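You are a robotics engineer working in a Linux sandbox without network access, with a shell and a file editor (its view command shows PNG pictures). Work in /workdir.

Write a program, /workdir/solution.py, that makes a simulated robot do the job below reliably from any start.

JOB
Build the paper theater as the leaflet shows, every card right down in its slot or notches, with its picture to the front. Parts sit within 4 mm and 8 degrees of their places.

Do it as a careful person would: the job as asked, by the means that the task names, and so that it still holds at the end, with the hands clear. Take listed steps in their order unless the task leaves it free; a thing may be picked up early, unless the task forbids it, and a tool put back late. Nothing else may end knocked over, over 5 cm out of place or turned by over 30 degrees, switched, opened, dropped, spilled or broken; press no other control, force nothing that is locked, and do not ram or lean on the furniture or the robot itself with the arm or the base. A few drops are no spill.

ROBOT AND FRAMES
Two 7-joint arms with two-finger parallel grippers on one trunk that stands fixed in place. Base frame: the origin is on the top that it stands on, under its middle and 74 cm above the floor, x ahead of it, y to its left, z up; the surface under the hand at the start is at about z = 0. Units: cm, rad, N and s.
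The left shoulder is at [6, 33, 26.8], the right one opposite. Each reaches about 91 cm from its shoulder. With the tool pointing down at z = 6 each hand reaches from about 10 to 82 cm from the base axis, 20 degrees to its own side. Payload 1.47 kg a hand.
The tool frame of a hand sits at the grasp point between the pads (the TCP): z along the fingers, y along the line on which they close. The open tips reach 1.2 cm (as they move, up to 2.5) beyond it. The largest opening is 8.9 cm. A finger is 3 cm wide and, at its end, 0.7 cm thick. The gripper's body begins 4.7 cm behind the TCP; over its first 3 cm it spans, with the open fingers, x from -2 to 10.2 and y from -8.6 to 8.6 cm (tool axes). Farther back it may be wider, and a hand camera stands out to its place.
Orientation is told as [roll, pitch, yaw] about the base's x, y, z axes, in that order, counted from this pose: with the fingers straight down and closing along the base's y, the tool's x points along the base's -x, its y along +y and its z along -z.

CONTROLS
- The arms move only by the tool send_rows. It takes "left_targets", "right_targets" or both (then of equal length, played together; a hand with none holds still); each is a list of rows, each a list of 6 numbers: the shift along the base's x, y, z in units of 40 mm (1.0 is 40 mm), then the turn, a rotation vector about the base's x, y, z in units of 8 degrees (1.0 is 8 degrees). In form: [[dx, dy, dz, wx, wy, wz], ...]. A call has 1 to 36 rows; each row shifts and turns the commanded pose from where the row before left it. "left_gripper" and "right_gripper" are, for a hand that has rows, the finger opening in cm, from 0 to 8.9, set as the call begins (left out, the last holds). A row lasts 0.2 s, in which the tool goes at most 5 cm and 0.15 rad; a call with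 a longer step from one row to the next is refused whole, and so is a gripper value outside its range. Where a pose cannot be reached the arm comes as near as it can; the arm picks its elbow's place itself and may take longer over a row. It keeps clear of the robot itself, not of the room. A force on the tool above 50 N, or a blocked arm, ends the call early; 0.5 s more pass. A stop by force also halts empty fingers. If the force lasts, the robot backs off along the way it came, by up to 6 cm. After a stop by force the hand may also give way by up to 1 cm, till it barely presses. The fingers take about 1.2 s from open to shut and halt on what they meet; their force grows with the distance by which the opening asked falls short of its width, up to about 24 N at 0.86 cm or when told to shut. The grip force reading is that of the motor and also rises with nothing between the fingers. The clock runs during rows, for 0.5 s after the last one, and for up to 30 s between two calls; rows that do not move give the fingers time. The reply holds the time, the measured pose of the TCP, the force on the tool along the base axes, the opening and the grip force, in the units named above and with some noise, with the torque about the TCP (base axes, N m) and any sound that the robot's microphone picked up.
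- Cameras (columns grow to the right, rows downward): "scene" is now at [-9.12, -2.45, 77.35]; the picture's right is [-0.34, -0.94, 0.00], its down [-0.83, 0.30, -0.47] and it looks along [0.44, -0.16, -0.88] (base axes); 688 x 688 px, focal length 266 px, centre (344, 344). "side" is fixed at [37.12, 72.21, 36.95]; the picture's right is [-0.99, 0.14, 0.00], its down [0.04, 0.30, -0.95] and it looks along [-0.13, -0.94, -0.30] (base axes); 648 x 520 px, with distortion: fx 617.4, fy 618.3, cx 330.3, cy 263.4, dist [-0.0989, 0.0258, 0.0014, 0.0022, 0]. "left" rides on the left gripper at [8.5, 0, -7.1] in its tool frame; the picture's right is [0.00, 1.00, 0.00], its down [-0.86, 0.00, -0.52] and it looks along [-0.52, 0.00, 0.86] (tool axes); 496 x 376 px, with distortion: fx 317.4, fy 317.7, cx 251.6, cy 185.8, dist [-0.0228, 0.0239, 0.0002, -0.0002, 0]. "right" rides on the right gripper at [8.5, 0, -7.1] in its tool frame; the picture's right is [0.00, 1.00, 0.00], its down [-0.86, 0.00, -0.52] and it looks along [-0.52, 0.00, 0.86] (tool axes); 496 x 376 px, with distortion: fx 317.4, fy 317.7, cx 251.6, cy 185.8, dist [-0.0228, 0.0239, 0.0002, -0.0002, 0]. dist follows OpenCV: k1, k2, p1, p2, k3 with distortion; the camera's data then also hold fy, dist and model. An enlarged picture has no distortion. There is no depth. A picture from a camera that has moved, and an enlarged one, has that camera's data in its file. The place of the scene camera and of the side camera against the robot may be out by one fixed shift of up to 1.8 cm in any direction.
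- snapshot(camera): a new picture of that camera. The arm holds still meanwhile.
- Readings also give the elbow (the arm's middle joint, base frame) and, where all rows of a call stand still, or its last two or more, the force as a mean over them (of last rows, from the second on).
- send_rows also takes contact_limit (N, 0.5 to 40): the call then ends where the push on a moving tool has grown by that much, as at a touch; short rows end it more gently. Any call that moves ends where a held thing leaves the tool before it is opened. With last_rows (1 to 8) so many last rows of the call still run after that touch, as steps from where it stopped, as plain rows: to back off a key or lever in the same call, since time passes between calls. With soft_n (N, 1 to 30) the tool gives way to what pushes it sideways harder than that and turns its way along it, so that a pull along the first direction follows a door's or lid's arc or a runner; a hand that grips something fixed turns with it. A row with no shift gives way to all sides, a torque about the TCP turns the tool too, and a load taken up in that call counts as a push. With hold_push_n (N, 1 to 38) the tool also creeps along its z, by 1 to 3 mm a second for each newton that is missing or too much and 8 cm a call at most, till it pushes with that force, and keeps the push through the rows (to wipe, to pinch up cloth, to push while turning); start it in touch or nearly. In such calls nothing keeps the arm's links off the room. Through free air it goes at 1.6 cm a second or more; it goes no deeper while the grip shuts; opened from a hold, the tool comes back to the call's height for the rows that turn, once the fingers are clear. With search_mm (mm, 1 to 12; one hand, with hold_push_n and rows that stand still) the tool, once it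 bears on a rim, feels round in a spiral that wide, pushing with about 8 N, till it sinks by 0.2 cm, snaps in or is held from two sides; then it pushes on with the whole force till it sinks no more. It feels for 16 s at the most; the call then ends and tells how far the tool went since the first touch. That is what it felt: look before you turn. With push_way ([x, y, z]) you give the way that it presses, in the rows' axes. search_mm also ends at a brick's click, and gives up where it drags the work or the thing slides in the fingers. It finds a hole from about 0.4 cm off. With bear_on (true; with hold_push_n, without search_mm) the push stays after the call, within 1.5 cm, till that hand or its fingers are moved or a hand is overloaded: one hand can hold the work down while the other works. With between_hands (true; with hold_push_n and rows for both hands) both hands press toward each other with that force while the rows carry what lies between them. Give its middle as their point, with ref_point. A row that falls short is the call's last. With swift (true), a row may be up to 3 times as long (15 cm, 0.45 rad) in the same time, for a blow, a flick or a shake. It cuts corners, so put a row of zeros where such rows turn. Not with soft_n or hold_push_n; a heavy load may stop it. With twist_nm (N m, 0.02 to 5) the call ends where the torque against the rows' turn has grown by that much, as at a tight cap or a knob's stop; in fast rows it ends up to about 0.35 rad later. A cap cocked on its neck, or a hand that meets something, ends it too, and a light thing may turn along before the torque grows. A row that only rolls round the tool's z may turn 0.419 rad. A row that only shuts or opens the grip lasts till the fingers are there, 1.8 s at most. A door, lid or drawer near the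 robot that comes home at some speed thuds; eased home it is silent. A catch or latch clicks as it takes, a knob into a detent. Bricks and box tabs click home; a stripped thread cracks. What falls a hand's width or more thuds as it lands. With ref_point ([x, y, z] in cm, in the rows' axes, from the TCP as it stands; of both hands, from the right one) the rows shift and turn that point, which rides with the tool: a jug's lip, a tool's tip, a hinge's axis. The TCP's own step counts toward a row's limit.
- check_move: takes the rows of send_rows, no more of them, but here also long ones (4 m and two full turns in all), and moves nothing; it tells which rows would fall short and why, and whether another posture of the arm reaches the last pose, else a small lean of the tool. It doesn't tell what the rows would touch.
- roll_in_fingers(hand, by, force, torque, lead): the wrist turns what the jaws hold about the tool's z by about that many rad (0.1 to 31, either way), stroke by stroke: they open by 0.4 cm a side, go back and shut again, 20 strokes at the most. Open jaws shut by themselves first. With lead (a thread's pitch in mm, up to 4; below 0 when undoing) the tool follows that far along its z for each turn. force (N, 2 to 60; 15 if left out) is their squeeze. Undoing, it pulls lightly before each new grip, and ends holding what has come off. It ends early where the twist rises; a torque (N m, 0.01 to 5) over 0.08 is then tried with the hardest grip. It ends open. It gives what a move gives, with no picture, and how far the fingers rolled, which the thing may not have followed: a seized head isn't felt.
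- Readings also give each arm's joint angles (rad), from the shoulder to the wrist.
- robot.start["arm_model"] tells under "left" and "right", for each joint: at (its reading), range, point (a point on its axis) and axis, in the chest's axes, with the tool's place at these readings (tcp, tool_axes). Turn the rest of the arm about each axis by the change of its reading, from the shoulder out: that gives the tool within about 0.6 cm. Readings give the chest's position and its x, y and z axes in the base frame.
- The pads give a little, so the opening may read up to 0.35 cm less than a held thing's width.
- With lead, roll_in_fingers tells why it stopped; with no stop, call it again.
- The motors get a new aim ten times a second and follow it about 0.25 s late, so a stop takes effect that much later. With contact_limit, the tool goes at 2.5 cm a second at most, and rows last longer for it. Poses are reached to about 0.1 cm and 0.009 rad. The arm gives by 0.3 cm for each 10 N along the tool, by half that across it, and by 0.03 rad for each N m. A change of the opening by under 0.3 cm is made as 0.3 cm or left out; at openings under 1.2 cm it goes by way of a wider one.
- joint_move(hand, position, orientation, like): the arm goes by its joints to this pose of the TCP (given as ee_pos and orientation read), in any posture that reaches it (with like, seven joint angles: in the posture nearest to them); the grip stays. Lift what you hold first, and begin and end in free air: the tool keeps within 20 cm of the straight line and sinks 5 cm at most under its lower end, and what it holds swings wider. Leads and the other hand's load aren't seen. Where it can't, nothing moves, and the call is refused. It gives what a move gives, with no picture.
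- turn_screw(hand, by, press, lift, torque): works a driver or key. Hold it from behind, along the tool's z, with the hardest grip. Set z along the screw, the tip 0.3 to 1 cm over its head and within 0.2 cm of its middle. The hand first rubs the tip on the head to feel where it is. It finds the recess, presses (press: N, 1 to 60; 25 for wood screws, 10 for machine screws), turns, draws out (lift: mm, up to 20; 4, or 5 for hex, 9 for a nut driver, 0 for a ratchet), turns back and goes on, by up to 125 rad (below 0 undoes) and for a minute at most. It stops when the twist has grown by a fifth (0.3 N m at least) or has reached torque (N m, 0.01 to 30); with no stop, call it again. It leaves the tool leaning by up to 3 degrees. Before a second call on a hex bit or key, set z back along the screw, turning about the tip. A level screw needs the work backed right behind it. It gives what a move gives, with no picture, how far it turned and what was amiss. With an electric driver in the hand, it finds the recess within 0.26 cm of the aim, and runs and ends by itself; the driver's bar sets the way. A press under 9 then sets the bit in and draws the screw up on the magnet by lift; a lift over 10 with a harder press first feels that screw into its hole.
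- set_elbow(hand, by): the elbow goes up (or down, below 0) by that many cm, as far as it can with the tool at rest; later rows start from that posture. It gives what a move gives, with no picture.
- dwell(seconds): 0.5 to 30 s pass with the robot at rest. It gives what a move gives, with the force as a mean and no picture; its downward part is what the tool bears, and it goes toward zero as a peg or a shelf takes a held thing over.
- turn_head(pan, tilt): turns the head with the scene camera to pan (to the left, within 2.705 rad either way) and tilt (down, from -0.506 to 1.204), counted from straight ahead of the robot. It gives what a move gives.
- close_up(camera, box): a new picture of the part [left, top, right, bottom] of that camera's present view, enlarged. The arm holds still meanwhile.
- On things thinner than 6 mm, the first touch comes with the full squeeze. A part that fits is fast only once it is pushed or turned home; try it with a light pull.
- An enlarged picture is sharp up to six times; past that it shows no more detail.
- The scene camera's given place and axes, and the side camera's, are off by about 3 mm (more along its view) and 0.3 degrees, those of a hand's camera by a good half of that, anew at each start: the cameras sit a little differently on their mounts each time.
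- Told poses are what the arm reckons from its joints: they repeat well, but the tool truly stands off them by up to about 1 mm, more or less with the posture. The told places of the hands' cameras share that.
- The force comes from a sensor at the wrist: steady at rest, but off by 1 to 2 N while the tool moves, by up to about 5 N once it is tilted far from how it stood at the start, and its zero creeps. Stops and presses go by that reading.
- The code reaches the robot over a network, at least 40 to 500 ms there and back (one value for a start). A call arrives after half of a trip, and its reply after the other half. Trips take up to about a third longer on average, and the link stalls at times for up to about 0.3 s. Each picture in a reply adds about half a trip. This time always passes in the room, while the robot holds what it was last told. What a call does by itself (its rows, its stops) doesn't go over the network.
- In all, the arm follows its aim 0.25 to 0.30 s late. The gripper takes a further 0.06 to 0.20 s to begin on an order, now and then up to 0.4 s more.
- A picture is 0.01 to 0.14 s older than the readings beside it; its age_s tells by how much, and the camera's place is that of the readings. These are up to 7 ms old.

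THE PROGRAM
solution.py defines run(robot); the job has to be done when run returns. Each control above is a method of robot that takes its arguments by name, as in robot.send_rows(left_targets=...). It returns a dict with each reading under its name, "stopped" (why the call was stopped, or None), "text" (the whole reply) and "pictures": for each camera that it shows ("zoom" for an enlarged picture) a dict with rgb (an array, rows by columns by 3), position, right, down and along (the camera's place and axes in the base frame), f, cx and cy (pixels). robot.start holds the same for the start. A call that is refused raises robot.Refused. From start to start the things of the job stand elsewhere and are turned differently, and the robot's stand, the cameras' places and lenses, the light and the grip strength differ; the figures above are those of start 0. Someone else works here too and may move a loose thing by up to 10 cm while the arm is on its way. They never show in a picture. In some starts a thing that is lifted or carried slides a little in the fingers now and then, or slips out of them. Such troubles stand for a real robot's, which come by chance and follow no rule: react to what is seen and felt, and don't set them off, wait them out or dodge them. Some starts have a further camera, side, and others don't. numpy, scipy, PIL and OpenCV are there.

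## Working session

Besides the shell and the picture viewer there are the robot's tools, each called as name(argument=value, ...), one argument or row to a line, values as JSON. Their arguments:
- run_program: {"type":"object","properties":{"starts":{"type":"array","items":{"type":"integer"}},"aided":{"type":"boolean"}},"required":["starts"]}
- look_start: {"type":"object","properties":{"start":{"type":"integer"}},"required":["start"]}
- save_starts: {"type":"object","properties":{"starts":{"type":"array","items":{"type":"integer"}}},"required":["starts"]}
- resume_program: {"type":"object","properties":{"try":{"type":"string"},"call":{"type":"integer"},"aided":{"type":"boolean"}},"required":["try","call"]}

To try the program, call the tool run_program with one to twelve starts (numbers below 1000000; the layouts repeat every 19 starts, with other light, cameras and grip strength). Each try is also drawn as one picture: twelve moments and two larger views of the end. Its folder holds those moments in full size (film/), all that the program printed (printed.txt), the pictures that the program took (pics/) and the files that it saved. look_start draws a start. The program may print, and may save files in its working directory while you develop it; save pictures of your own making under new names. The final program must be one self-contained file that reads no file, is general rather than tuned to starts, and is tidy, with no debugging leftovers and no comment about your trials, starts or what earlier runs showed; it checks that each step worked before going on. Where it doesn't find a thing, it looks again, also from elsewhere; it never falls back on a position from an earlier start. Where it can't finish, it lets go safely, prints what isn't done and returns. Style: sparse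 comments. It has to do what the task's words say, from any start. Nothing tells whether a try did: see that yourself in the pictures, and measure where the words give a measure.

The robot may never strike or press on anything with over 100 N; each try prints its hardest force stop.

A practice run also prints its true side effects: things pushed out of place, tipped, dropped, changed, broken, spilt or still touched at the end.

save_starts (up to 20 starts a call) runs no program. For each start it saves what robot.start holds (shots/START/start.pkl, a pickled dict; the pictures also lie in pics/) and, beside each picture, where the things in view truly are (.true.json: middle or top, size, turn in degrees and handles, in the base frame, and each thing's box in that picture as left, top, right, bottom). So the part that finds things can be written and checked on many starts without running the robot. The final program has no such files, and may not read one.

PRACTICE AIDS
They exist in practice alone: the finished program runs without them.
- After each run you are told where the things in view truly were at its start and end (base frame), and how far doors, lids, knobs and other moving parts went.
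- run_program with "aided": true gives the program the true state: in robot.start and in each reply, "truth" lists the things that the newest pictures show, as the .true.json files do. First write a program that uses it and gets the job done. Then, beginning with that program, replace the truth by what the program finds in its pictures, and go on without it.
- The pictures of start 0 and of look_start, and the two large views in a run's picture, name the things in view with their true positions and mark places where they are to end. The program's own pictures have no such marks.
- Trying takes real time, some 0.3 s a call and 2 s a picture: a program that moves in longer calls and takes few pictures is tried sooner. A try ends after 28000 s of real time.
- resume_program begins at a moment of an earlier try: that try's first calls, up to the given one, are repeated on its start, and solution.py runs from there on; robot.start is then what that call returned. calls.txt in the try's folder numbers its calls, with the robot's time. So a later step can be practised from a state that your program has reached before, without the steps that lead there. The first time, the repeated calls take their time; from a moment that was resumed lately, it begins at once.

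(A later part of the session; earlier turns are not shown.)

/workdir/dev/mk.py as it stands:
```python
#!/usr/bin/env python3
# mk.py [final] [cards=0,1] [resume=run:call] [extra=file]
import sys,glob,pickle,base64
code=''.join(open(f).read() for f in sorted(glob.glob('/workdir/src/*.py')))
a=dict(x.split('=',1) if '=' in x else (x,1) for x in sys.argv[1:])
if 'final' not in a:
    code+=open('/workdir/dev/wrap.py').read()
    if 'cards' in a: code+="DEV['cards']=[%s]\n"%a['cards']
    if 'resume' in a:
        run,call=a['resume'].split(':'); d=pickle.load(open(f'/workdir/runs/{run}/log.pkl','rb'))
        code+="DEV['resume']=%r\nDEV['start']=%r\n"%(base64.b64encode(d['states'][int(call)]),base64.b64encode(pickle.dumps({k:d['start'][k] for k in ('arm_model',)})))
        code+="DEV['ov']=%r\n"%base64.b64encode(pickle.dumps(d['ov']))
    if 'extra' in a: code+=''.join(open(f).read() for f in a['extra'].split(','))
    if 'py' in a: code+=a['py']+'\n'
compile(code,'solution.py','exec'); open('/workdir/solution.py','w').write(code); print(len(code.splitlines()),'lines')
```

```bash
cd /workdir; grep -v "picture\| look (\|verdict n1\|^>>" runs/065_start113/log.txt | cut -c1-150 | head -70; python3 dev/mk.py resume=064_start108:151 cards=2
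```

```text
  #12 verdict n3 r1.34 l0.58 c(8.3 -23.4 0.2) n[ 0. -0. -1.] up[ 0.99 -0.15  0.  ] mid [  8.3 -23.2   0.2] 
  no grasp
  slide right c11.3 n7 press lean 25 edge -5.32 turn -0 to c(5.8 -17.8 0.2) n[ 0. -0. -1.] up[ 0.99 -0.15  0.  ]
    #17 line STOP z3.13 err [-0.6   0.01 -1.44] [0. 0. 0.] F [-0.5, 0.5, 1.6] 0.0 6
    #19 wiped err [ 0.07 -0.07  0.01] [ 3. -6. -2.] F [4.0, -5.4, 17.9]
  #29 verdict n2 r1.34 l0.39 c(6.0 -18.0 0.1) n[ 0.  0. -1.] up[ 1.   -0.08  0.  ] mid [  6.  -17.9   0.1] 
  no grasp
  slide right c10.1 n9 shove lean 25 edge -5.32 turn -42 to c(7.3 -15.7 0.1) n[ 0. -0. -1.] up[ 0.69 -0.72  0.  ]
    #34 line STOP z2.83 err [-0.61 -0.01 -1.32] [-1.  0. -1.] F [-0.6, 0.2, 0.8] 0.0 6
    #36 wiped err [-0.04 -0.04  0.01] [-3. -2. -1.] F [-0.8, 0.0, 0.5]
  #47 verdict n2 r1.40 l0.47 c(7.3 -16.5 0.1) n[-0. -0. -1.] up[ 0.9  -0.43  0.  ] mid [  7.4 -16.4   0.1] 
  no grasp
  slide right c10.0 n9 shove lean 25 edge -5.32 turn -38 to c(9.2 -15.0 0.1) n[-0. -0. -1.] up[ 0.44 -0.9   0.  ]
    #52 line STOP z2.84 err [-0.66 -0.03 -1.31] [-4.  3.  1.] F [-0.7, 0.2, 1.0] 0.0 6
    #54 wiped err [ 0.03 -0.02  0.02] [-0.  5. -0.] F [-1.0, -0.2, 0.4]
  #65 verdict n2 r1.41 l0.34 c(9.6 -15.4 0.1) n[ 0. -0. -1.] up[ 0.62 -0.79  0.  ] mid [  9.7 -15.4   0.1] 
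  no grasp
  slide right c9.5 n9 shove lean 25 edge -5.32 turn -40 to c(11.8 -14.6 0.1) n[ 0. -0. -1.] up[-0.03 -1.    0.  ]
    #70 line STOP z2.84 err [ 0.54 -0.02 -1.37] [-0.  2.  0.] F [-1.1, -0.1, 0.7] 0.0 6
    #72 wiped err [-0.02 -0.    0.  ] [-2. -0. -1.] F [-1.1, -0.4, 0.5]
  #85 verdict n3 r1.42 l0.82 c(12.3 -14.9 0.2) n[ 0.  0. -1.] up[ 0.11 -0.99 -0.  ] mid [ 12.4 -14.9   0.2] 
  no grasp
  slide right c9.2 n9 shove lean 25 edge -5.32 turn -42 to c(14.5 -14.9 0.2) n[ 0. -0. -1.] up[-0.58 -0.82 -0.  ]
    #90 line STOP z2.84 err [ 0.57 -0.01 -1.35] [2. 4. 0.] F [-0.9, -0.1, 0.9] 0.0 6
    #92 wiped err [-0.07 -0.02  0.01] [-1. -7.  0.] F [-1.0, -0.1, 0.7]
  #105 verdict n3 r1.45 l0.59 c(14.1 -15.4 0.2) n[ 0. -0. -1.] up[-0.19 -0.98  0.  ] mid [ 14.2 -15.4   0.2] 
  no grasp
  slide left c11.6 n9 shove lean 0 edge -5.32 turn -32 to c(12.9 -17.8 0.2) n[ 0. -0. -1.] up[-0.68 -0.74  0.  ]
    #113 line STOP z2.45 err [-0.03  0.08 -1.5 ] [ 5. -2. -1.] F [0.2, 0.3, 0.5] 0.0 6
    #115 wiped err [ 0.01 -0.05  0.07] [ 2. -4. -2.] F [0.2, -0.3, -0.1]
   SHORT #117 row 8 (row 8: the arm would meet the other arm; short by 1.4 cm and 0.0 rad)
  #126 verdict n2 r1.42 l0.43 c(12.7 -17.9 0.1) n[-0. -0. -1.] up[-0.66 -0.75  0.  ] mid [ 12.8 -18.    0.1] 
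  no grasp
  slide right c18.0 n9 shove lean 25 edge -5.32 turn -6 to c(10.8 -16.2 0.1) n[-0. -0. -1.] up[-0.73 -0.68  0.  ]
    #131 line STOP z2.85 err [-0.68  0.   -1.31] [1. 3. 2.] F [-1.4, 0.1, 1.0] 0.0 6
    #133 wiped err [-0.06 -0.05  0.06] [-7.  2. -0.] F [-1.2, 0.2, 0.1]
  #143 verdict n2 r1.43 l0.59 c(11.0 -16.1 0.1) n[ 0. -0. -1.] up[-0.74 -0.68  0.  ] mid [ 11.  -16.2   0.1] 
  no grasp
  slide left c12.1 n9 shove lean 0 edge -5.32 turn -10 to c(8.6 -16.7 0.1) n[ 0. -0. -1.] up[-0.84 -0.54  0.  ]
    #151 line STOP z2.44 err [-0.02  0.01 -1.49] [ 0.  4. -2.] F [0.3, 0.2, 0.3] 0.0 6
    #153 wiped err [ 0.02 -0.06  0.07] [ 3.  5. -2.] F [0.4, 0.2, -0.1]
   SHORT #155 row 1 (row 1: the arm would meet the other arm; short by 2.2 cm and 0.0 rad)
   SHORT #156 row 1 (row 1: the arm would meet the other arm; short by 2.2 cm and 0.0 rad)
    #158 swing posture off [-1.884  0.064 -0.159 -0.04   1.664  1.153 -0.224]
  #166 verdict n2 r1.28 l0.33 c(8.4 -16.6 0.1) n[-0. -0. -1.] up[-0.83 -0.56  0.  ] mid [  8.4 -16.7   0.1] 
  no grasp
  slide right c12.5 n10 press lean 25 edge -5.32 turn 0 to c(-0.5 -16.5 0.1) n[-0. -0. -1.] up[-0.83 -0.56  0.  ]
    #171 line STOP z3.13 err [-0.66 -0.01 -1.41] [-4.  0.  2.] F [-1.7, 0.5, 0.8] 0.0 6
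    #173 wiped err [0.13 0.07 0.02] [ 2. -4. -0.] F [4.9, -0.7, 16.0]
  #184 verdict n2 r0.92 l0.36 c(-0.2 -16.4 0.1) n[-0. -0. -1.] up[-0.82 -0.57  0.  ] mid [ -0.1 -16.6   0.1] 
  #185 verdict n2 r0.92 l0.36 c(-0.2 -16.4 0.1) n[-0. -0. -1.] up[-0.82 -0.57  0.  ] mid [ -0.1 -16.6   0.1] 
  no grasp
  slide right c10.3 n9 shove lean 25 edge -5.32 turn -14 to c(-2.8 -15.1 0.1) n[-0.  0. -1.] up[-0.94 -0.35  0.  ]
    #190 line STOP z2.85 err [-0.6   0.03 -1.35] [-1. -4.  2.] F [-1.4, 0.2, 0.2] 0.0 6
    #192 wiped err [-0.01 -0.    0.03] [2. 3. 6.] F [-1.2, 0.3, -0.2]
  #204 verdict n2 r0.50 l0.05 c(-8.0 -6.1 0.2) n[-0. -0. -1.] up[ 0.72  0.7  -0.  ] mid [-8.1 -6.   0.2] 
  #205 verdict n2 r0.50 l0.05 c(-8.0 -6.1 0.2) n[-0. -0. -1.] up[ 0.72  0.7  -0.  ] mid [-8.1 -6.   0.2] 
  #209 verdict n3 r0.78 l0.24 c(-2.9 -15.0 0.2) n[ 0.1  -0.12  0.99] up[-0.97 -0.25  0.06] mid [ -3.  -14.9   0.2] 
  #217 verdict n2 r0.64 l0.04 c(-3.1 -15.2 0.1) n[0. 0. 1.] up[ 0.99  0.17 -0.  ] mid [ -3.  -15.3   0.1] 
  #218 verdict n2 r0.64 l0.04 c(-3.1 -15.2 0.1) n[0. 0. 1.] up[ 0.99  0.17 -0.  ] mid [ -3.  -15.3   0.1] 
  #222 verdict n3 r0.95 l0.34 c(-3.0 -15.1 0.1) n[-0.  0. -1.] up[-0.92 -0.39  0.  ] mid [ -3.  -15.2   0.1] 
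  grasp right c12.8 lean 15 tip(1.6 3.9) pitch 40 z[ 0.76  0.1  -0.64] -> theater base
  slide right c7.6 n3 press lean 25 edge -5.32 turn 0 to c(-4.5 -15.0 0.1) n[-0.  0. -1.] up[-0.92 -0.39  0.  ]
    #229 line STOP z3.13 err [-0.67 -0.04 -1.41] [-1.  2.  2.] F [-1.2, 0.4, 0.2] 0.0 6
    #231 wiped err [0.12 0.01 0.02] [-2. -4.  3.] F [5.1, -0.3, 15.6]
  #248 verdict n2 r0.48 l0.02 c(-8.0 -6.7 0.2) n[0. 0. 1.] up[-0.04  1.   -0.  ] mid [-7.9 -6.6  0.2] 
  #249 verdict n2 r0.48 l0.02 c(-8.0 -6.7 0.2) n[0. 0. 1.] up[-0.04  1.   -0.  ] mid [-7.9 -6.6  0.2] 
  #253 verdict n3 r0.61 l0.05 c(-10.6 -5.3 0.1) n[ 0.  0. -1.] up[ 0.11 -0.99 -0.  ] mid [-10.5  -5.3   0.1] 
  #254 verdict n3 r0.61 l0.05 c(-10.6 -5.3 0.1) n[ 0.  0. -1.] up[ 0.11 -0.99 -0.  ] mid [-10.5  -5.3   0.1] 
  #265 verdict n3 r0.79 l0.10 c(-4.4 -15.3 0.1) n[ 0. -0.  1.] up[-0.92 -0.39  0.  ] mid [ -4.5 -15.2   0.1] 
2752 lines
```

```bash
cd /workdir; rm -rf bak/src_v15; cp -r src bak/src_v15; python3 dev/mk.py extra=dev/x_drop.py "py=DROPS.update(random_drops([RNG.choice(['night sky','hill','stage arch','fence']), RNG.choice(['moon hanger','cloud hanger','left rail','right rail'])], (0.1, 0.55, 0.35)))"; tail -3 solution.py
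```

```text
2778 lines
def random_drops(names, p=(0.4, 0.3, 0.3)): return {n: (RNG.choice(['lift', 'show', 'base'], p=p), RNG.uniform(0, 1)) for n in names}
DROPS = {}
DROPS.update(random_drops([RNG.choice(['night sky','hill','stage arch','fence']), RNG.choice(['moon hanger','cloud hanger','left rail','right rail'])], (0.1, 0.55, 0.35)))
```

run_program(
  starts=[115,116,117,118,119,120],
  aided=true,
)

```text
start 115: the program ran to its end; ended at 1726 s after 737 calls; force stops 0; side effects: none; picture: runs/066_start115/film.png
truly, at the start (base frame, cm): theater base middle [29.4, 1.8, 1.1], turned -14.0 degrees; night sky card middle [35.3, -22.2, 7.5], turned -91.0 degrees; hill card middle [30.9, 27.5, 4.3], turned -77.0 degrees; pine tree card middle [27.8, -27.3, 5.2], turned -91.0 degrees; cottage card middle [24.8, 22.0, 4.4], turned -77.0 degrees; hedgehog card middle [27.9, -17.8, 3.2], turned -91.0 degrees; toadstool card middle [22.8, 30.7, 3.6], turned -77.0 degrees; fence card middle [20.6, -22.0, 2.4], turned -91.0 degrees; stage arch middle [34.7, 28.3, 7.5], turned -77.0 degrees; notched rail middle [20.4, 25.0, 2.2], turned -77.0 degrees; notched rail middle [24.2, -22.0, 2.2], turned -91.0 degrees; moon hanger middle [31.4, -22.1, 4.0], turned -91.0 degrees; cloud hanger middle [27.4, 26.7, 3.3], turned -77.0 degrees; leaflet middle [59.7, 0.5, 13.3], turned -100.0 degrees; card holder middle [27.4, 26.7, 0.9], turned -77.0 degrees; card holder middle [27.8, -22.1, 0.9], turned -91.0 degrees
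truly, at the end (base frame, cm): theater base middle [29.5, 1.7, 1.1], turned -14.0 degrees; night sky card middle [31.0, 7.6, 7.7], turned -14.0 degrees; hill card middle [30.3, 5.2, 4.5], turned -14.0 degrees; pine tree card middle [25.4, 4.0, 5.3], turned -14.0 degrees; cottage card middle [33.1, 2.0, 4.6], turned -14.0 degrees; hedgehog card middle [27.9, 0.9, 3.4], turned -14.0 degrees; toadstool card middle [34.7, -0.8, 3.8], turned -14.0 degrees; fence card middle [28.7, -1.8, 2.6], turned -14.0 degrees; stage arch middle [28.0, -4.1, 7.7], turned -14.0 degrees; notched rail middle [21.8, 3.7, 14.2], turned -104.0 degrees; notched rail middle [37.3, -0.3, 14.2], turned -104.0 degrees; moon hanger middle [30.1, 4.0, 12.8], turned -15.0 degrees; cloud hanger middle [29.0, -0.6, 13.5], turned -15.0 degrees; heart page middle [13.8, -70.3, 1.5], turned -88.0 degrees; dauber cap middle [24.3, 62.5, 1.0], turned 90.0 degrees; dauber cap middle [24.3, 55.5, 1.0], turned 90.0 degrees
TRUTH bad=0: night -0.04 0.09 0.00 y1 t0 | hill -0.11 -0.01 END t1726 calls 737 pics 151 cpu 346

start 116: the program ran to its end; ended at 2523 s after 1001 calls; force stops 0; side effects: none; picture: runs/066_start116/film.png
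truly, at the start (base frame, cm): theater base middle [26.0, -2.0, 1.1], turned -4.0 degrees; night sky card middle [43.3, -31.2, 7.5], turned -102.0 degrees; hill card middle [38.7, 25.5, 4.3], turned -91.0 degrees; pine tree card middle [35.0, -34.8, 5.2], turned -102.0 degrees; cottage card middle [31.4, 21.7, 4.4], turned -91.0 degrees; hedgehog card middle [36.9, -25.5, 3.2], turned -102.0 degrees; toadstool card middle [31.6, 30.7, 3.6], turned -91.0 degrees; fence card middle [29.0, -28.3, 2.4], turned -102.0 degrees; stage arch middle [42.5, 25.4, 7.5], turned -91.0 degrees; notched rail middle [27.9, 25.7, 2.2], turned -91.0 degrees; notched rail middle [32.5, -29.0, 2.2], turned -102.0 degrees; moon hanger middle [39.6, -30.5, 4.0], turned -102.0 degrees; cloud hanger middle [35.1, 25.6, 3.3], turned -91.0 degrees; leaflet middle [62.0, -8.5, 13.3], turned -92.0 degrees; black dauber middle [45.3, 43.5, 3.9], turned -105.0 degrees; card holder middle [35.1, 25.6, 0.9], turned -91.0 degrees
truly, at the end (base frame, cm): theater base middle [26.0, -2.0, 1.1], turned -4.0 degrees; night sky card middle [26.5, 3.9, 7.7], turned -4.0 degrees; hill card middle [26.3, 1.5, 4.5], turned -4.0 degrees; pine tree card middle [21.5, -0.5, 5.3], turned -4.0 degrees; cottage card middle [29.5, -1.1, 4.6], turned -4.0 degrees; hedgehog card middle [24.7, -3.2, 3.4], turned -4.0 degrees; toadstool card middle [31.6, -3.6, 3.8], turned -4.0 degrees; fence card middle [25.8, -5.6, 2.6], turned -4.0 degrees; stage arch middle [25.6, -8.0, 7.7], turned -4.0 degrees; notched rail middle [18.1, -1.4, 14.2], turned -94.0 degrees; notched rail middle [34.0, -2.6, 14.2], turned -94.0 degrees; moon hanger middle [26.2, 0.4, 12.8], turned -4.0 degrees; cloud hanger middle [25.9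, -4.4, 13.5], turned -4.0 degrees; dauber cap middle [24.3, 57.5, 1.0], turned 90.0 degrees; dauber cap middle [24.3, 50.5, 1.0], turned 90.0 degrees; heart page middle [13.8, -75.3, 1.5], turned -88.0 degrees
TRUTH bad=0: night 0.09 -0.08 0.00 y0 t0 | hill 0.06 -0.09 0 END t2523 calls 1001 pics 231 cpu 562

start 117: the program ran to its end; ended at 1864 s after 769 calls; force stops 0; side effects: none; picture: runs/066_start117/film.png
truly, at the start (base frame, cm): theater base middle [30.8, 5.9, 1.1], turned 95.0 degrees; night sky card middle [40.0, -25.0, 7.5], turned -96.0 degrees; hill card middle [29.3, 30.1, 4.3], turned -108.0 degrees; pine tree card middle [32.0, -29.3, 5.2], turned -96.0 degrees; cottage card middle [21.2, 28.5, 4.4], turned -108.0 degrees; hedgehog card middle [33.1, -19.9, 3.2], turned -96.0 degrees; toadstool card middle [23.9, 37.1, 3.6], turned -108.0 degrees; fence card middle [25.4, -23.4, 2.4], turned -96.0 degrees; stage arch middle [32.9, 28.9, 7.5], turned -108.0 degrees; notched rail middle [19.0, 33.4, 2.2], turned -108.0 degrees; notched rail middle [29.0, -23.8, 2.2], turned -96.0 degrees; moon hanger middle [36.1, -24.6, 4.0], turned -96.0 degrees; cloud hanger middle [25.8, 31.2, 3.3], turned -108.0 degrees; leaflet middle [53.7, 12.1, 13.3], turned -93.0 degrees; mini mister middle [38.3, 48.5, 4.1], turned -90.0 degrees; spritz bottle middle [38.3, 55.5, 4.0], turned -90.0 degrees
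truly, at the end (base frame, cm): theater base middle [30.9, 6.0, 1.1], turned 95.0 degrees; night sky card middle [24.9, 5.5, 7.7], turned 95.0 degrees; hill card middle [27.3, 5.6, 4.5], turned 95.0 degrees; pine tree card middle [30.1, 1.3, 5.3], turned 95.0 degrees; cottage card middle [29.3, 9.3, 4.6], turned 95.0 degrees; hedgehog card middle [32.2, 4.8, 3.4], turned 95.0 degrees; toadstool card middle [31.5, 11.6, 3.8], turned 95.0 degrees; fence card middle [34.4, 6.4, 2.6], turned 95.0 degrees; stage arch middle [36.8, 6.5, 7.7], turned 95.0 degrees; notched rail middle [31.6, -1.9, 14.2], turned 5.0 degrees; notched rail middle [30.1, 14.0, 14.2], turned 5.0 degrees; moon hanger middle [28.4, 5.8, 12.8], turned 95.0 degrees; cloud hanger middle [33.2, 6.2, 13.5], turned 95.0 degrees; heart page middle [13.8, -70.3, 1.5], turned -88.0 degrees; flower page middle [22.8, -70.3, 1.5], turned -92.0 degrees; page rest middle [13.8, -70.3, 0.6], turned -90.0 degrees
TRUTH bad=0: night 0.06 0.02 0.00 y-0 t0 | hill -0.06 0.02 0 END t1864 calls 769 pics 160 cpu 345

start 118: the program ran to its end; ended at 3094 s after 1080 calls; force stops 1, the hardest at 50 N; side effects: none; picture: runs/066_start118/film.png
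truly, at the start (base frame, cm): theater base middle [14.4, 0.3, 1.1], turned 89.0 degrees; night sky card middle [33.4, -24.6, 7.5], turned -79.0 degrees; hill card middle [31.1, 26.6, 4.3], turned -104.0 degrees; pine tree card middle [27.1, -31.1, 5.2], turned -79.0 degrees; cottage card middle [23.1, 24.6, 4.4], turned -104.0 degrees; hedgehog card middle [25.3, -21.7, 3.2], turned -79.0 degrees; toadstool card middle [25.4, 33.3, 3.6], turned -104.0 degrees; fence card middle [19.1, -27.3, 2.4], turned -79.0 degrees; stage arch middle [34.8, 25.7, 7.5], turned -104.0 degrees; notched rail middle [20.6, 29.3, 2.2], turned -104.0 degrees; notched rail middle [22.6, -26.6, 2.2], turned -79.0 degrees; moon hanger middle [29.7, -25.3, 4.0], turned -79.0 degrees; cloud hanger middle [27.6, 27.5, 3.3], turned -104.0 degrees; leaflet middle [53.6, 6.8, 13.3], turned -93.0 degrees; black dauber middle [35.3, 48.5, 3.9], turned -105.0 degrees; pink dauber middle [35.3, 55.5, 3.9], turned -65.0 degrees
truly, at the end (base frame, cm): theater base middle [15.0, -2.2, 1.1], turned 94.0 degrees; night sky card middle [8.7, -2.8, 8.0], turned 94.0 degrees; hill card middle [11.4, -2.4, 4.5], turned 94.0 degrees; pine tree card middle [14.0, -6.8, 5.3], turned 94.0 degrees; cottage card middle [13.5, 1.2, 4.6], turned 94.0 degrees; hedgehog card middle [16.3, -3.3, 3.4], turned 94.0 degrees; toadstool card middle [15.8, 3.5, 3.8], turned 94.0 degrees; fence card middle [18.6, -1.9, 2.6], turned 94.0 degrees; stage arch middle [19.8, -4.9, 9.1], turned 84.0 degrees; notched rail middle [12.2, -11.7, 16.3], turned 171.0 degrees; notched rail middle [13.7, 4.1, 15.2], turned 171.0 degrees; moon hanger middle [2.5, -21.6, 0.2], turned 61.0 degrees; cloud hanger middle [27.6, 27.5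, 3.3], turned -104.0 degrees; spray top middle [21.3, 62.5, 1.7], turned 90.0 degrees; dauber cap middle [14.3, 62.5, 1.0], turned 90.0 degrees; spritz bottle middle [28.3, 55.5, 4.0], turned -90.0 degrees
Not finished, because the theater base was not found. Not in TRUTH bad=6: BAD night -0.16 0.33 0.30 y0 t3 | hill 0.05 0.0 END t3094 calls 1080 pics 207 cpu 580

start 119: the program ran to its end; ended at 1230 s after 572 calls; force stops 0; side effects: none; picture: runs/066_start119/film.png
truly, at the start (base frame, cm): theater base middle [37.6, -0.9, 1.1], turned 150.0 degrees; night sky card middle [35.6, -30.6, 7.5], turned -103.0 degrees; hill card middle [36.1, 27.6, 4.3], turned -88.0 degrees; pine tree card middle [27.1, -34.0, 5.2], turned -103.0 degrees; cottage card middle [29.0, 23.3, 4.4], turned -88.0 degrees; hedgehog card middle [29.3, -24.7, 3.2], turned -103.0 degrees; toadstool card middle [28.7, 32.3, 3.6], turned -88.0 degrees; fence card middle [21.3, -27.3, 2.4], turned -103.0 degrees; stage arch middle [39.9, 27.7, 7.5], turned -88.0 degrees; notched rail middle [25.3, 27.2, 2.2], turned -88.0 degrees; notched rail middle [24.8, -28.1, 2.2], turned -103.0 degrees; moon hanger middle [31.8, -29.8, 4.0], turned -103.0 degrees; cloud hanger middle [32.5, 27.5, 3.3], turned -88.0 degrees; leaflet middle [63.5, 5.3, 13.3], turned -87.0 degrees; card holder middle [32.5, 27.5, 0.9], turned -88.0 degrees; mini mister middle [38.3, 43.5, 4.1], turned -90.0 degrees
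truly, at the end (base frame, cm): theater base middle [37.5, -0.9, 1.1], turned 150.0 degrees; night sky card middle [34.5, -6.1, 7.7], turned 150.0 degrees; hill card middle [35.7, -4.0, 4.5], turned 150.0 degrees; pine tree card middle [40.9, -4.3, 5.3], turned 150.0 degrees; cottage card middle [34.0, -0.3, 4.6], turned 150.0 degrees; hedgehog card middle [39.3, -0.6, 3.4], turned 150.0 degrees; toadstool card middle [33.3, 2.9, 3.8], turned 150.0 degrees; fence card middle [39.4, 2.2, 2.6], turned 150.0 degrees; stage arch middle [40.6, 4.2, 7.7], turned 150.0 degrees; notched rail middle [44.4, -5.0, 14.2], turned -120.0 degrees; notched rail middle [30.6, 3.1, 14.2], turned 60.0 degrees; moon hanger middle [36.3, -3.0, 12.8], turned 150.0 degrees; cloud hanger middle [38.8, 1.1, 13.5], turned 150.0 degrees; dauber cap middle [24.3, 57.5, 1.0], turned 90.0 degrees; dauber cap middle [24.3, 50.5, 1.0], turned 90.0 degrees; heart page middle [13.8, -75.3, 1.5], turned -88.0 degrees
TRUTH bad=0: night -0.03 0.00 0.00 y0 t0 | hill -0.01 -0.02 END t1230 calls 572 pics 135 cpu 147

start 120: the program ran to its end; ended at 1356 s after 587 calls; force stops 0; side effects: none; picture: runs/066_start120/film.png
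truly, at the start (base frame, cm): theater base middle [27.4, -11.0, 1.1], turned -1.0 degrees; night sky card middle [37.3, -32.5, 7.5], turned -90.0 degrees; hill card middle [38.4, 13.4, 4.3], turned -93.0 degrees; pine tree card middle [29.9, -37.7, 5.2], turned -90.0 degrees; cottage card middle [31.0, 9.8, 4.4], turned -93.0 degrees; hedgehog card middle [29.8, -28.2, 3.2], turned -90.0 degrees; toadstool card middle [31.5, 18.8, 3.6], turned -93.0 degrees; fence card middle [22.7, -32.5, 2.4], turned -90.0 degrees; stage arch middle [42.3, 13.2, 7.5], turned -93.0 degrees; notched rail middle [27.6, 14.0, 2.2], turned -93.0 degrees; notched rail middle [26.3, -32.5, 2.2], turned -90.0 degrees; moon hanger middle [33.5, -32.5, 4.0], turned -90.0 degrees; cloud hanger middle [34.8, 13.6, 3.3], turned -93.0 degrees; card holder middle [34.8, 13.6, 0.9], turned -93.0 degrees; leaflet middle [61.9, 2.4, 13.3], turned -81.0 degrees; mini mister middle [38.3, 38.5, 4.1], turned -90.0 degrees
truly, at the end (base frame, cm): theater base middle [27.5, -11.1, 1.1], turned -1.0 degrees; night sky card middle [27.6, -5.1, 7.7], turned -1.0 degrees; hill card middle [27.5, -7.5, 4.5], turned -1.0 degrees; pine tree card middle [22.9, -9.9, 5.3], turned -1.0 degrees; cottage card middle [30.9, -10.0, 4.6], turned -1.0 degrees; hedgehog card middle [26.2, -12.3, 3.4], turned -1.0 degrees; toadstool card middle [33.1, -12.3, 3.8], turned -1.0 degrees; fence card middle [27.5, -14.7, 2.6], turned -1.0 degrees; stage arch middle [27.5, -17.1, 7.7], turned -1.0 degrees; notched rail middle [19.6, -11.0, 14.2], turned -91.0 degrees; notched rail middle [35.6, -11.2, 14.2], turned 89.0 degrees; moon hanger middle [27.6, -8.7, 12.8], turned -1.0 degrees; cloud hanger middle [27.6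, -13.5, 13.5], turned -1.0 degrees; dauber cap middle [24.3, 52.5, 1.0], turned 90.0 degrees
TRUTH bad=0: night -0.00 0.00 0.00 y0 t0 | hill -0.06 -0.00 END t1356 calls 587 pics 130 cpu 195
```

```bash
cd /workdir; for s in 115 116 117 118 119 120; do echo "--- $s: $(grep -c '^>> ' runs/066_start$s/log.txt) recover steps"; grep -E "HARNESS|ASTRAY|^>> |50 N| ! #|taken down" runs/066_start$s/log.txt | cut -c1-200 | awk '{k=$0; sub(/#[0-9]+ t[0-9]+/,"",k); if(k!=p) print; p=k}' | head -24; done
```

```text
--- 115: 9 recover steps
  HARNESS drop base 0.92
   ! #62 advance: Trouble the card has slipped out of the fingers
>> recover night sky #62 t122
   ! #138 advance: Trouble the fingers did not close on the fallen card
>> recover night sky #138 t355
  HARNESS drop show 0.74
   ! #557 show: Trouble the card has slipped out of the fingers
>> recover right rail #557 t1330
--- 116: 20 recover steps
  HARNESS drop lift 0.53
   ! #90 advance: Trouble the card has slipped out of the fingers
>> recover hill #90 t188
  HARNESS drop show 0.11
   ! #409 show: Trouble the card has slipped out of the fingers
>> recover left rail #409 t904
--- 117: 15 recover steps
  HARNESS drop show 0.21
   ! #225 show: Trouble the card has slipped out of the fingers
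>> recover fence #225 t500
  HARNESS drop show 0.13
   ! #388 show: Trouble the card has slipped out of the fingers
>> recover left rail #388 t888
--- 118: 22 recover steps
  HARNESS drop base 0.78
   ! #284 advance: Trouble the card has slipped out of the fingers
>> recover fence #284 t701
   STOP #404 send_rows stopped in row 10 (right hand): the force on the tool passed its limit at 50 N (the readings are from after the stop); the commanded pose is now the measured one
>> recover fence #407 t1092
  HARNESS drop base 0.26
   ! #811 advance: Trouble the card has slipped out of the fingers
>> recover moon hanger #811 t2338
   ! #853 find: NotFound the theater base was not found
>> recover moon hanger #897 t2590
   ! #911 find: NotFound the theater base was not found
>> recover moon hanger #942 t2759
   ! #955 find: NotFound the theater base was not found
>> recover moon hanger #971 t2842
   ! #984 find: NotFound the theater base was not found
   ! #1009 look: Moved the theater base is not where it was
   ! #1021 find: NotFound the theater base was not found
   ! #1033 find: NotFound the theater base was not found
   ! #1045 find: NotFound the theater base was not found
   ! #1057 find: NotFound the theater base was not found
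   ! #1069 find: NotFound the theater base was not found
--- 119: 2 recover steps
  HARNESS drop show 0.35
   ! #288 show: Trouble the card has slipped out of the fingers
>> recover stage arch #288 t655
  HARNESS drop base 0.87
   ! #388 advance: Trouble the card has slipped out of the fingers
>> recover left rail #388 t877
   ! #468 feed_in: OutOfReach the right arm fell short
--- 120: 7 recover steps
  HARNESS drop base 0.99
   ! #94 advance: Trouble the card has slipped out of the fingers
>> recover hill #94 t199
  HARNESS drop show 0.23
   ! #473 show: Trouble the card has slipped out of the fingers
>> recover right rail #473 t1126
```

```bash
cd /workdir; awk '/== moon/,0' runs/066_start118/log.txt | grep -v "picture\|line STOP\|verdict n1\|no grasp" | cut -c1-175 | head -90
```

```text
== moon hanger #793 t2297 right cost 0.5 lean -0 u 0.0
  #798 look (26.11 -26.00 -79.08°) q1.00 n295 reach 0 d(0.10 -0.02 0.04°)
  #800 look (26.10 -25.95 -79.06°) q0.88 n245 reach 0 d(-0.06 -0.00 0.02°)
  #807 show q0.93 d [ 0.042 -0.001] 0.06° raw [0.09 0.27]
  HARNESS drop base 0.26
   ! #811 advance: Trouble the card has slipped out of the fingers
>> recover moon hanger #811 t2338
  #823 verdict n3 r1.10 l0.30 c(13.0 -7.7 11.8) n[-1.    0.03  0.01] up[ 0.    0.54 -0.84] mid [13.  -8.3 13.3] T[12.9, -8.3, 13.1] y-92 t147
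  grasp right c23.5 lean -150 tip(3.0 2.3) pitch 0 z[-0.01  0.05 -1.  ] -> None
  slide None
  #828 shut True 0.29 [0.0, -0.2, 0.0]
  #833 show q0.96 d [0.095 0.129] 0.13° raw [-0.03 -0.15]
  #839 laid down [23.992 -3.938  0.   ]
>> recover moon hanger #839 t2418
   ! #853 find: NotFound the theater base was not found
  #864 verdict n3 r0.63 l0.04 c(16.3 -10.7 2.3) n[-0.02  0.06 -1.  ] up[ 0.06 -1.   -0.07] mid [16.5 -9.1  2.4] T[27.5, -3.6, 0.2] y-84 t90
  #871 verdict n5 r1.02 l0.06 c(26.0 -3.9 0.2) n[-0.  0. -1.] up[-0.99 -0.1   0.  ] mid [27.6 -4.   0.2] T[27.5, -3.6, 0.2] y-84 t90
  #882 verdict n3 r0.61 l0.02 c(16.7 -10.5 2.7) n[-0.    0.05 -1.  ] up[ 0.07 -1.   -0.05] mid [16.9 -9.   2.7] T[27.5, -3.6, 0.2] y-84 t90
  #889 verdict n5 r0.95 l0.37 c(23.9 -3.7 0.3) n[ 0.01 -0.    1.  ] up[ 0.99  0.1  -0.01] mid [22.4 -4.1  0.3] T[27.5, -3.6, 0.2] y-84 t90
  slide right c6.3 n12 press lean 25 edge -15.13 turn -0 to c(34.4 2.9 0.3) n[ 0.01 -0.    1.  ] up[ 0.99  0.1  -0.01]
    #895 wiped err [-0.06 -0.03 -0.34] [ 5. -9.  7.] F [-2.4, -3.0, 4.2]
>> recover moon hanger #897 t2590
   ! #911 find: NotFound the theater base was not found
  #923 verdict n3 r1.57 l0.75 c(32.8 0.5 0.2) n[ 0. -0.  1.] up[-0.99 -0.16  0.  ] mid [34.3  1.   0.2] T[34.3, 0.9, 0.2] y-81 t90
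  slide right c5.8 n98 press lean 0 edge -15.13 turn 0 to c(-11.2 -50.7 0.2) n[ 0. -0.  1.] up[-0.99 -0.16  0.  ]
    #940 wiped err [ 0.22 -0.18 -0.04] [-1. -3.  3.] F [5.5, -1.0, 11.2]
>> recover moon hanger #942 t2759
   ! #955 find: NotFound the theater base was not found
  slide right c5.6 n9 shove lean 25 edge -15.13 turn 20 to c(-12.6 -50.9 0.2) n[-0.  0.  1.] up[-0.9  -0.43  0.  ]
    #969 wiped err [-0.05  0.02  0.03] [-5. -9. -2.] F [0.6, -0.1, -0.9]
>> recover moon hanger #971 t2842
   ! #984 find: NotFound the theater base was not found
  grasp right c6.9 lean 0 tip(-6.2 5.4) pitch -0 z[ 0.88  0.48 -0.  ] -> theater base
  #998 shut True 0.29 [0.7, 0.2, 1.7]
   REFUSED #1001 joint_move right [-0.74 -0.05 -0.17  2.07  0.18  1.99  2.14] it found no way there; nothing moved
  #1006 show q0.99 d [-0.309 -0.571] -0.33° raw [-0.31 -0.22]
   ! #1009 look: Moved the theater base is not where it was
   ! #1021 find: NotFound the theater base was not found
   ! #1033 find: NotFound the theater base was not found
   ! #1045 find: NotFound the theater base was not found
   ! #1057 find: NotFound the theater base was not found
   ! #1069 find: NotFound the theater base was not found
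Not finished, because the theater base was not found. Not in place: moon hanger, cloud hanger.
  #1074 laid down [  3.996 -19.959   0.   ]
    #1075 swing posture off [ 0.735  0.678  0.023 -0.299  2.697 -3.299 -2.394]
   REFUSED #1076 joint_move right [-0.   -1.36  0.08  2.4  -0.02  1.57 -0.76] it found no way there; nothing moved
TRUTH bad=6: BAD night -0.16 0.33 0.30 y0 t3 | hill 0.05 0.01 0.05 y0 t0 | pine 0.08 0.12 -0.05 y0 t1 | cottage 0.10 0.06 0.05 y0 t0 | hedgehog 0.01 -0.02 -0.00 y0 t0 | toadst
END t3094 calls 1080 pics 207 cpu 580
```

```bash
cd /workdir && ls && ls src && wc -l src/* && diff -r src bak/src_v15 && echo same_as_v15
```

```text
bak
dev
keep
pics
runs
shots
solution.py
src
start0
a_kit.py
b_arm.py
c_vision.py
c_vision2.py
c_vision3.py
d_rig.py
e_job.py
   333 src/a_kit.py
   360 src/b_arm.py
   377 src/c_vision.py
   289 src/c_vision2.py
   367 src/c_vision3.py
   123 src/d_rig.py
   709 src/e_job.py
  2558 total
same_as_v15
```

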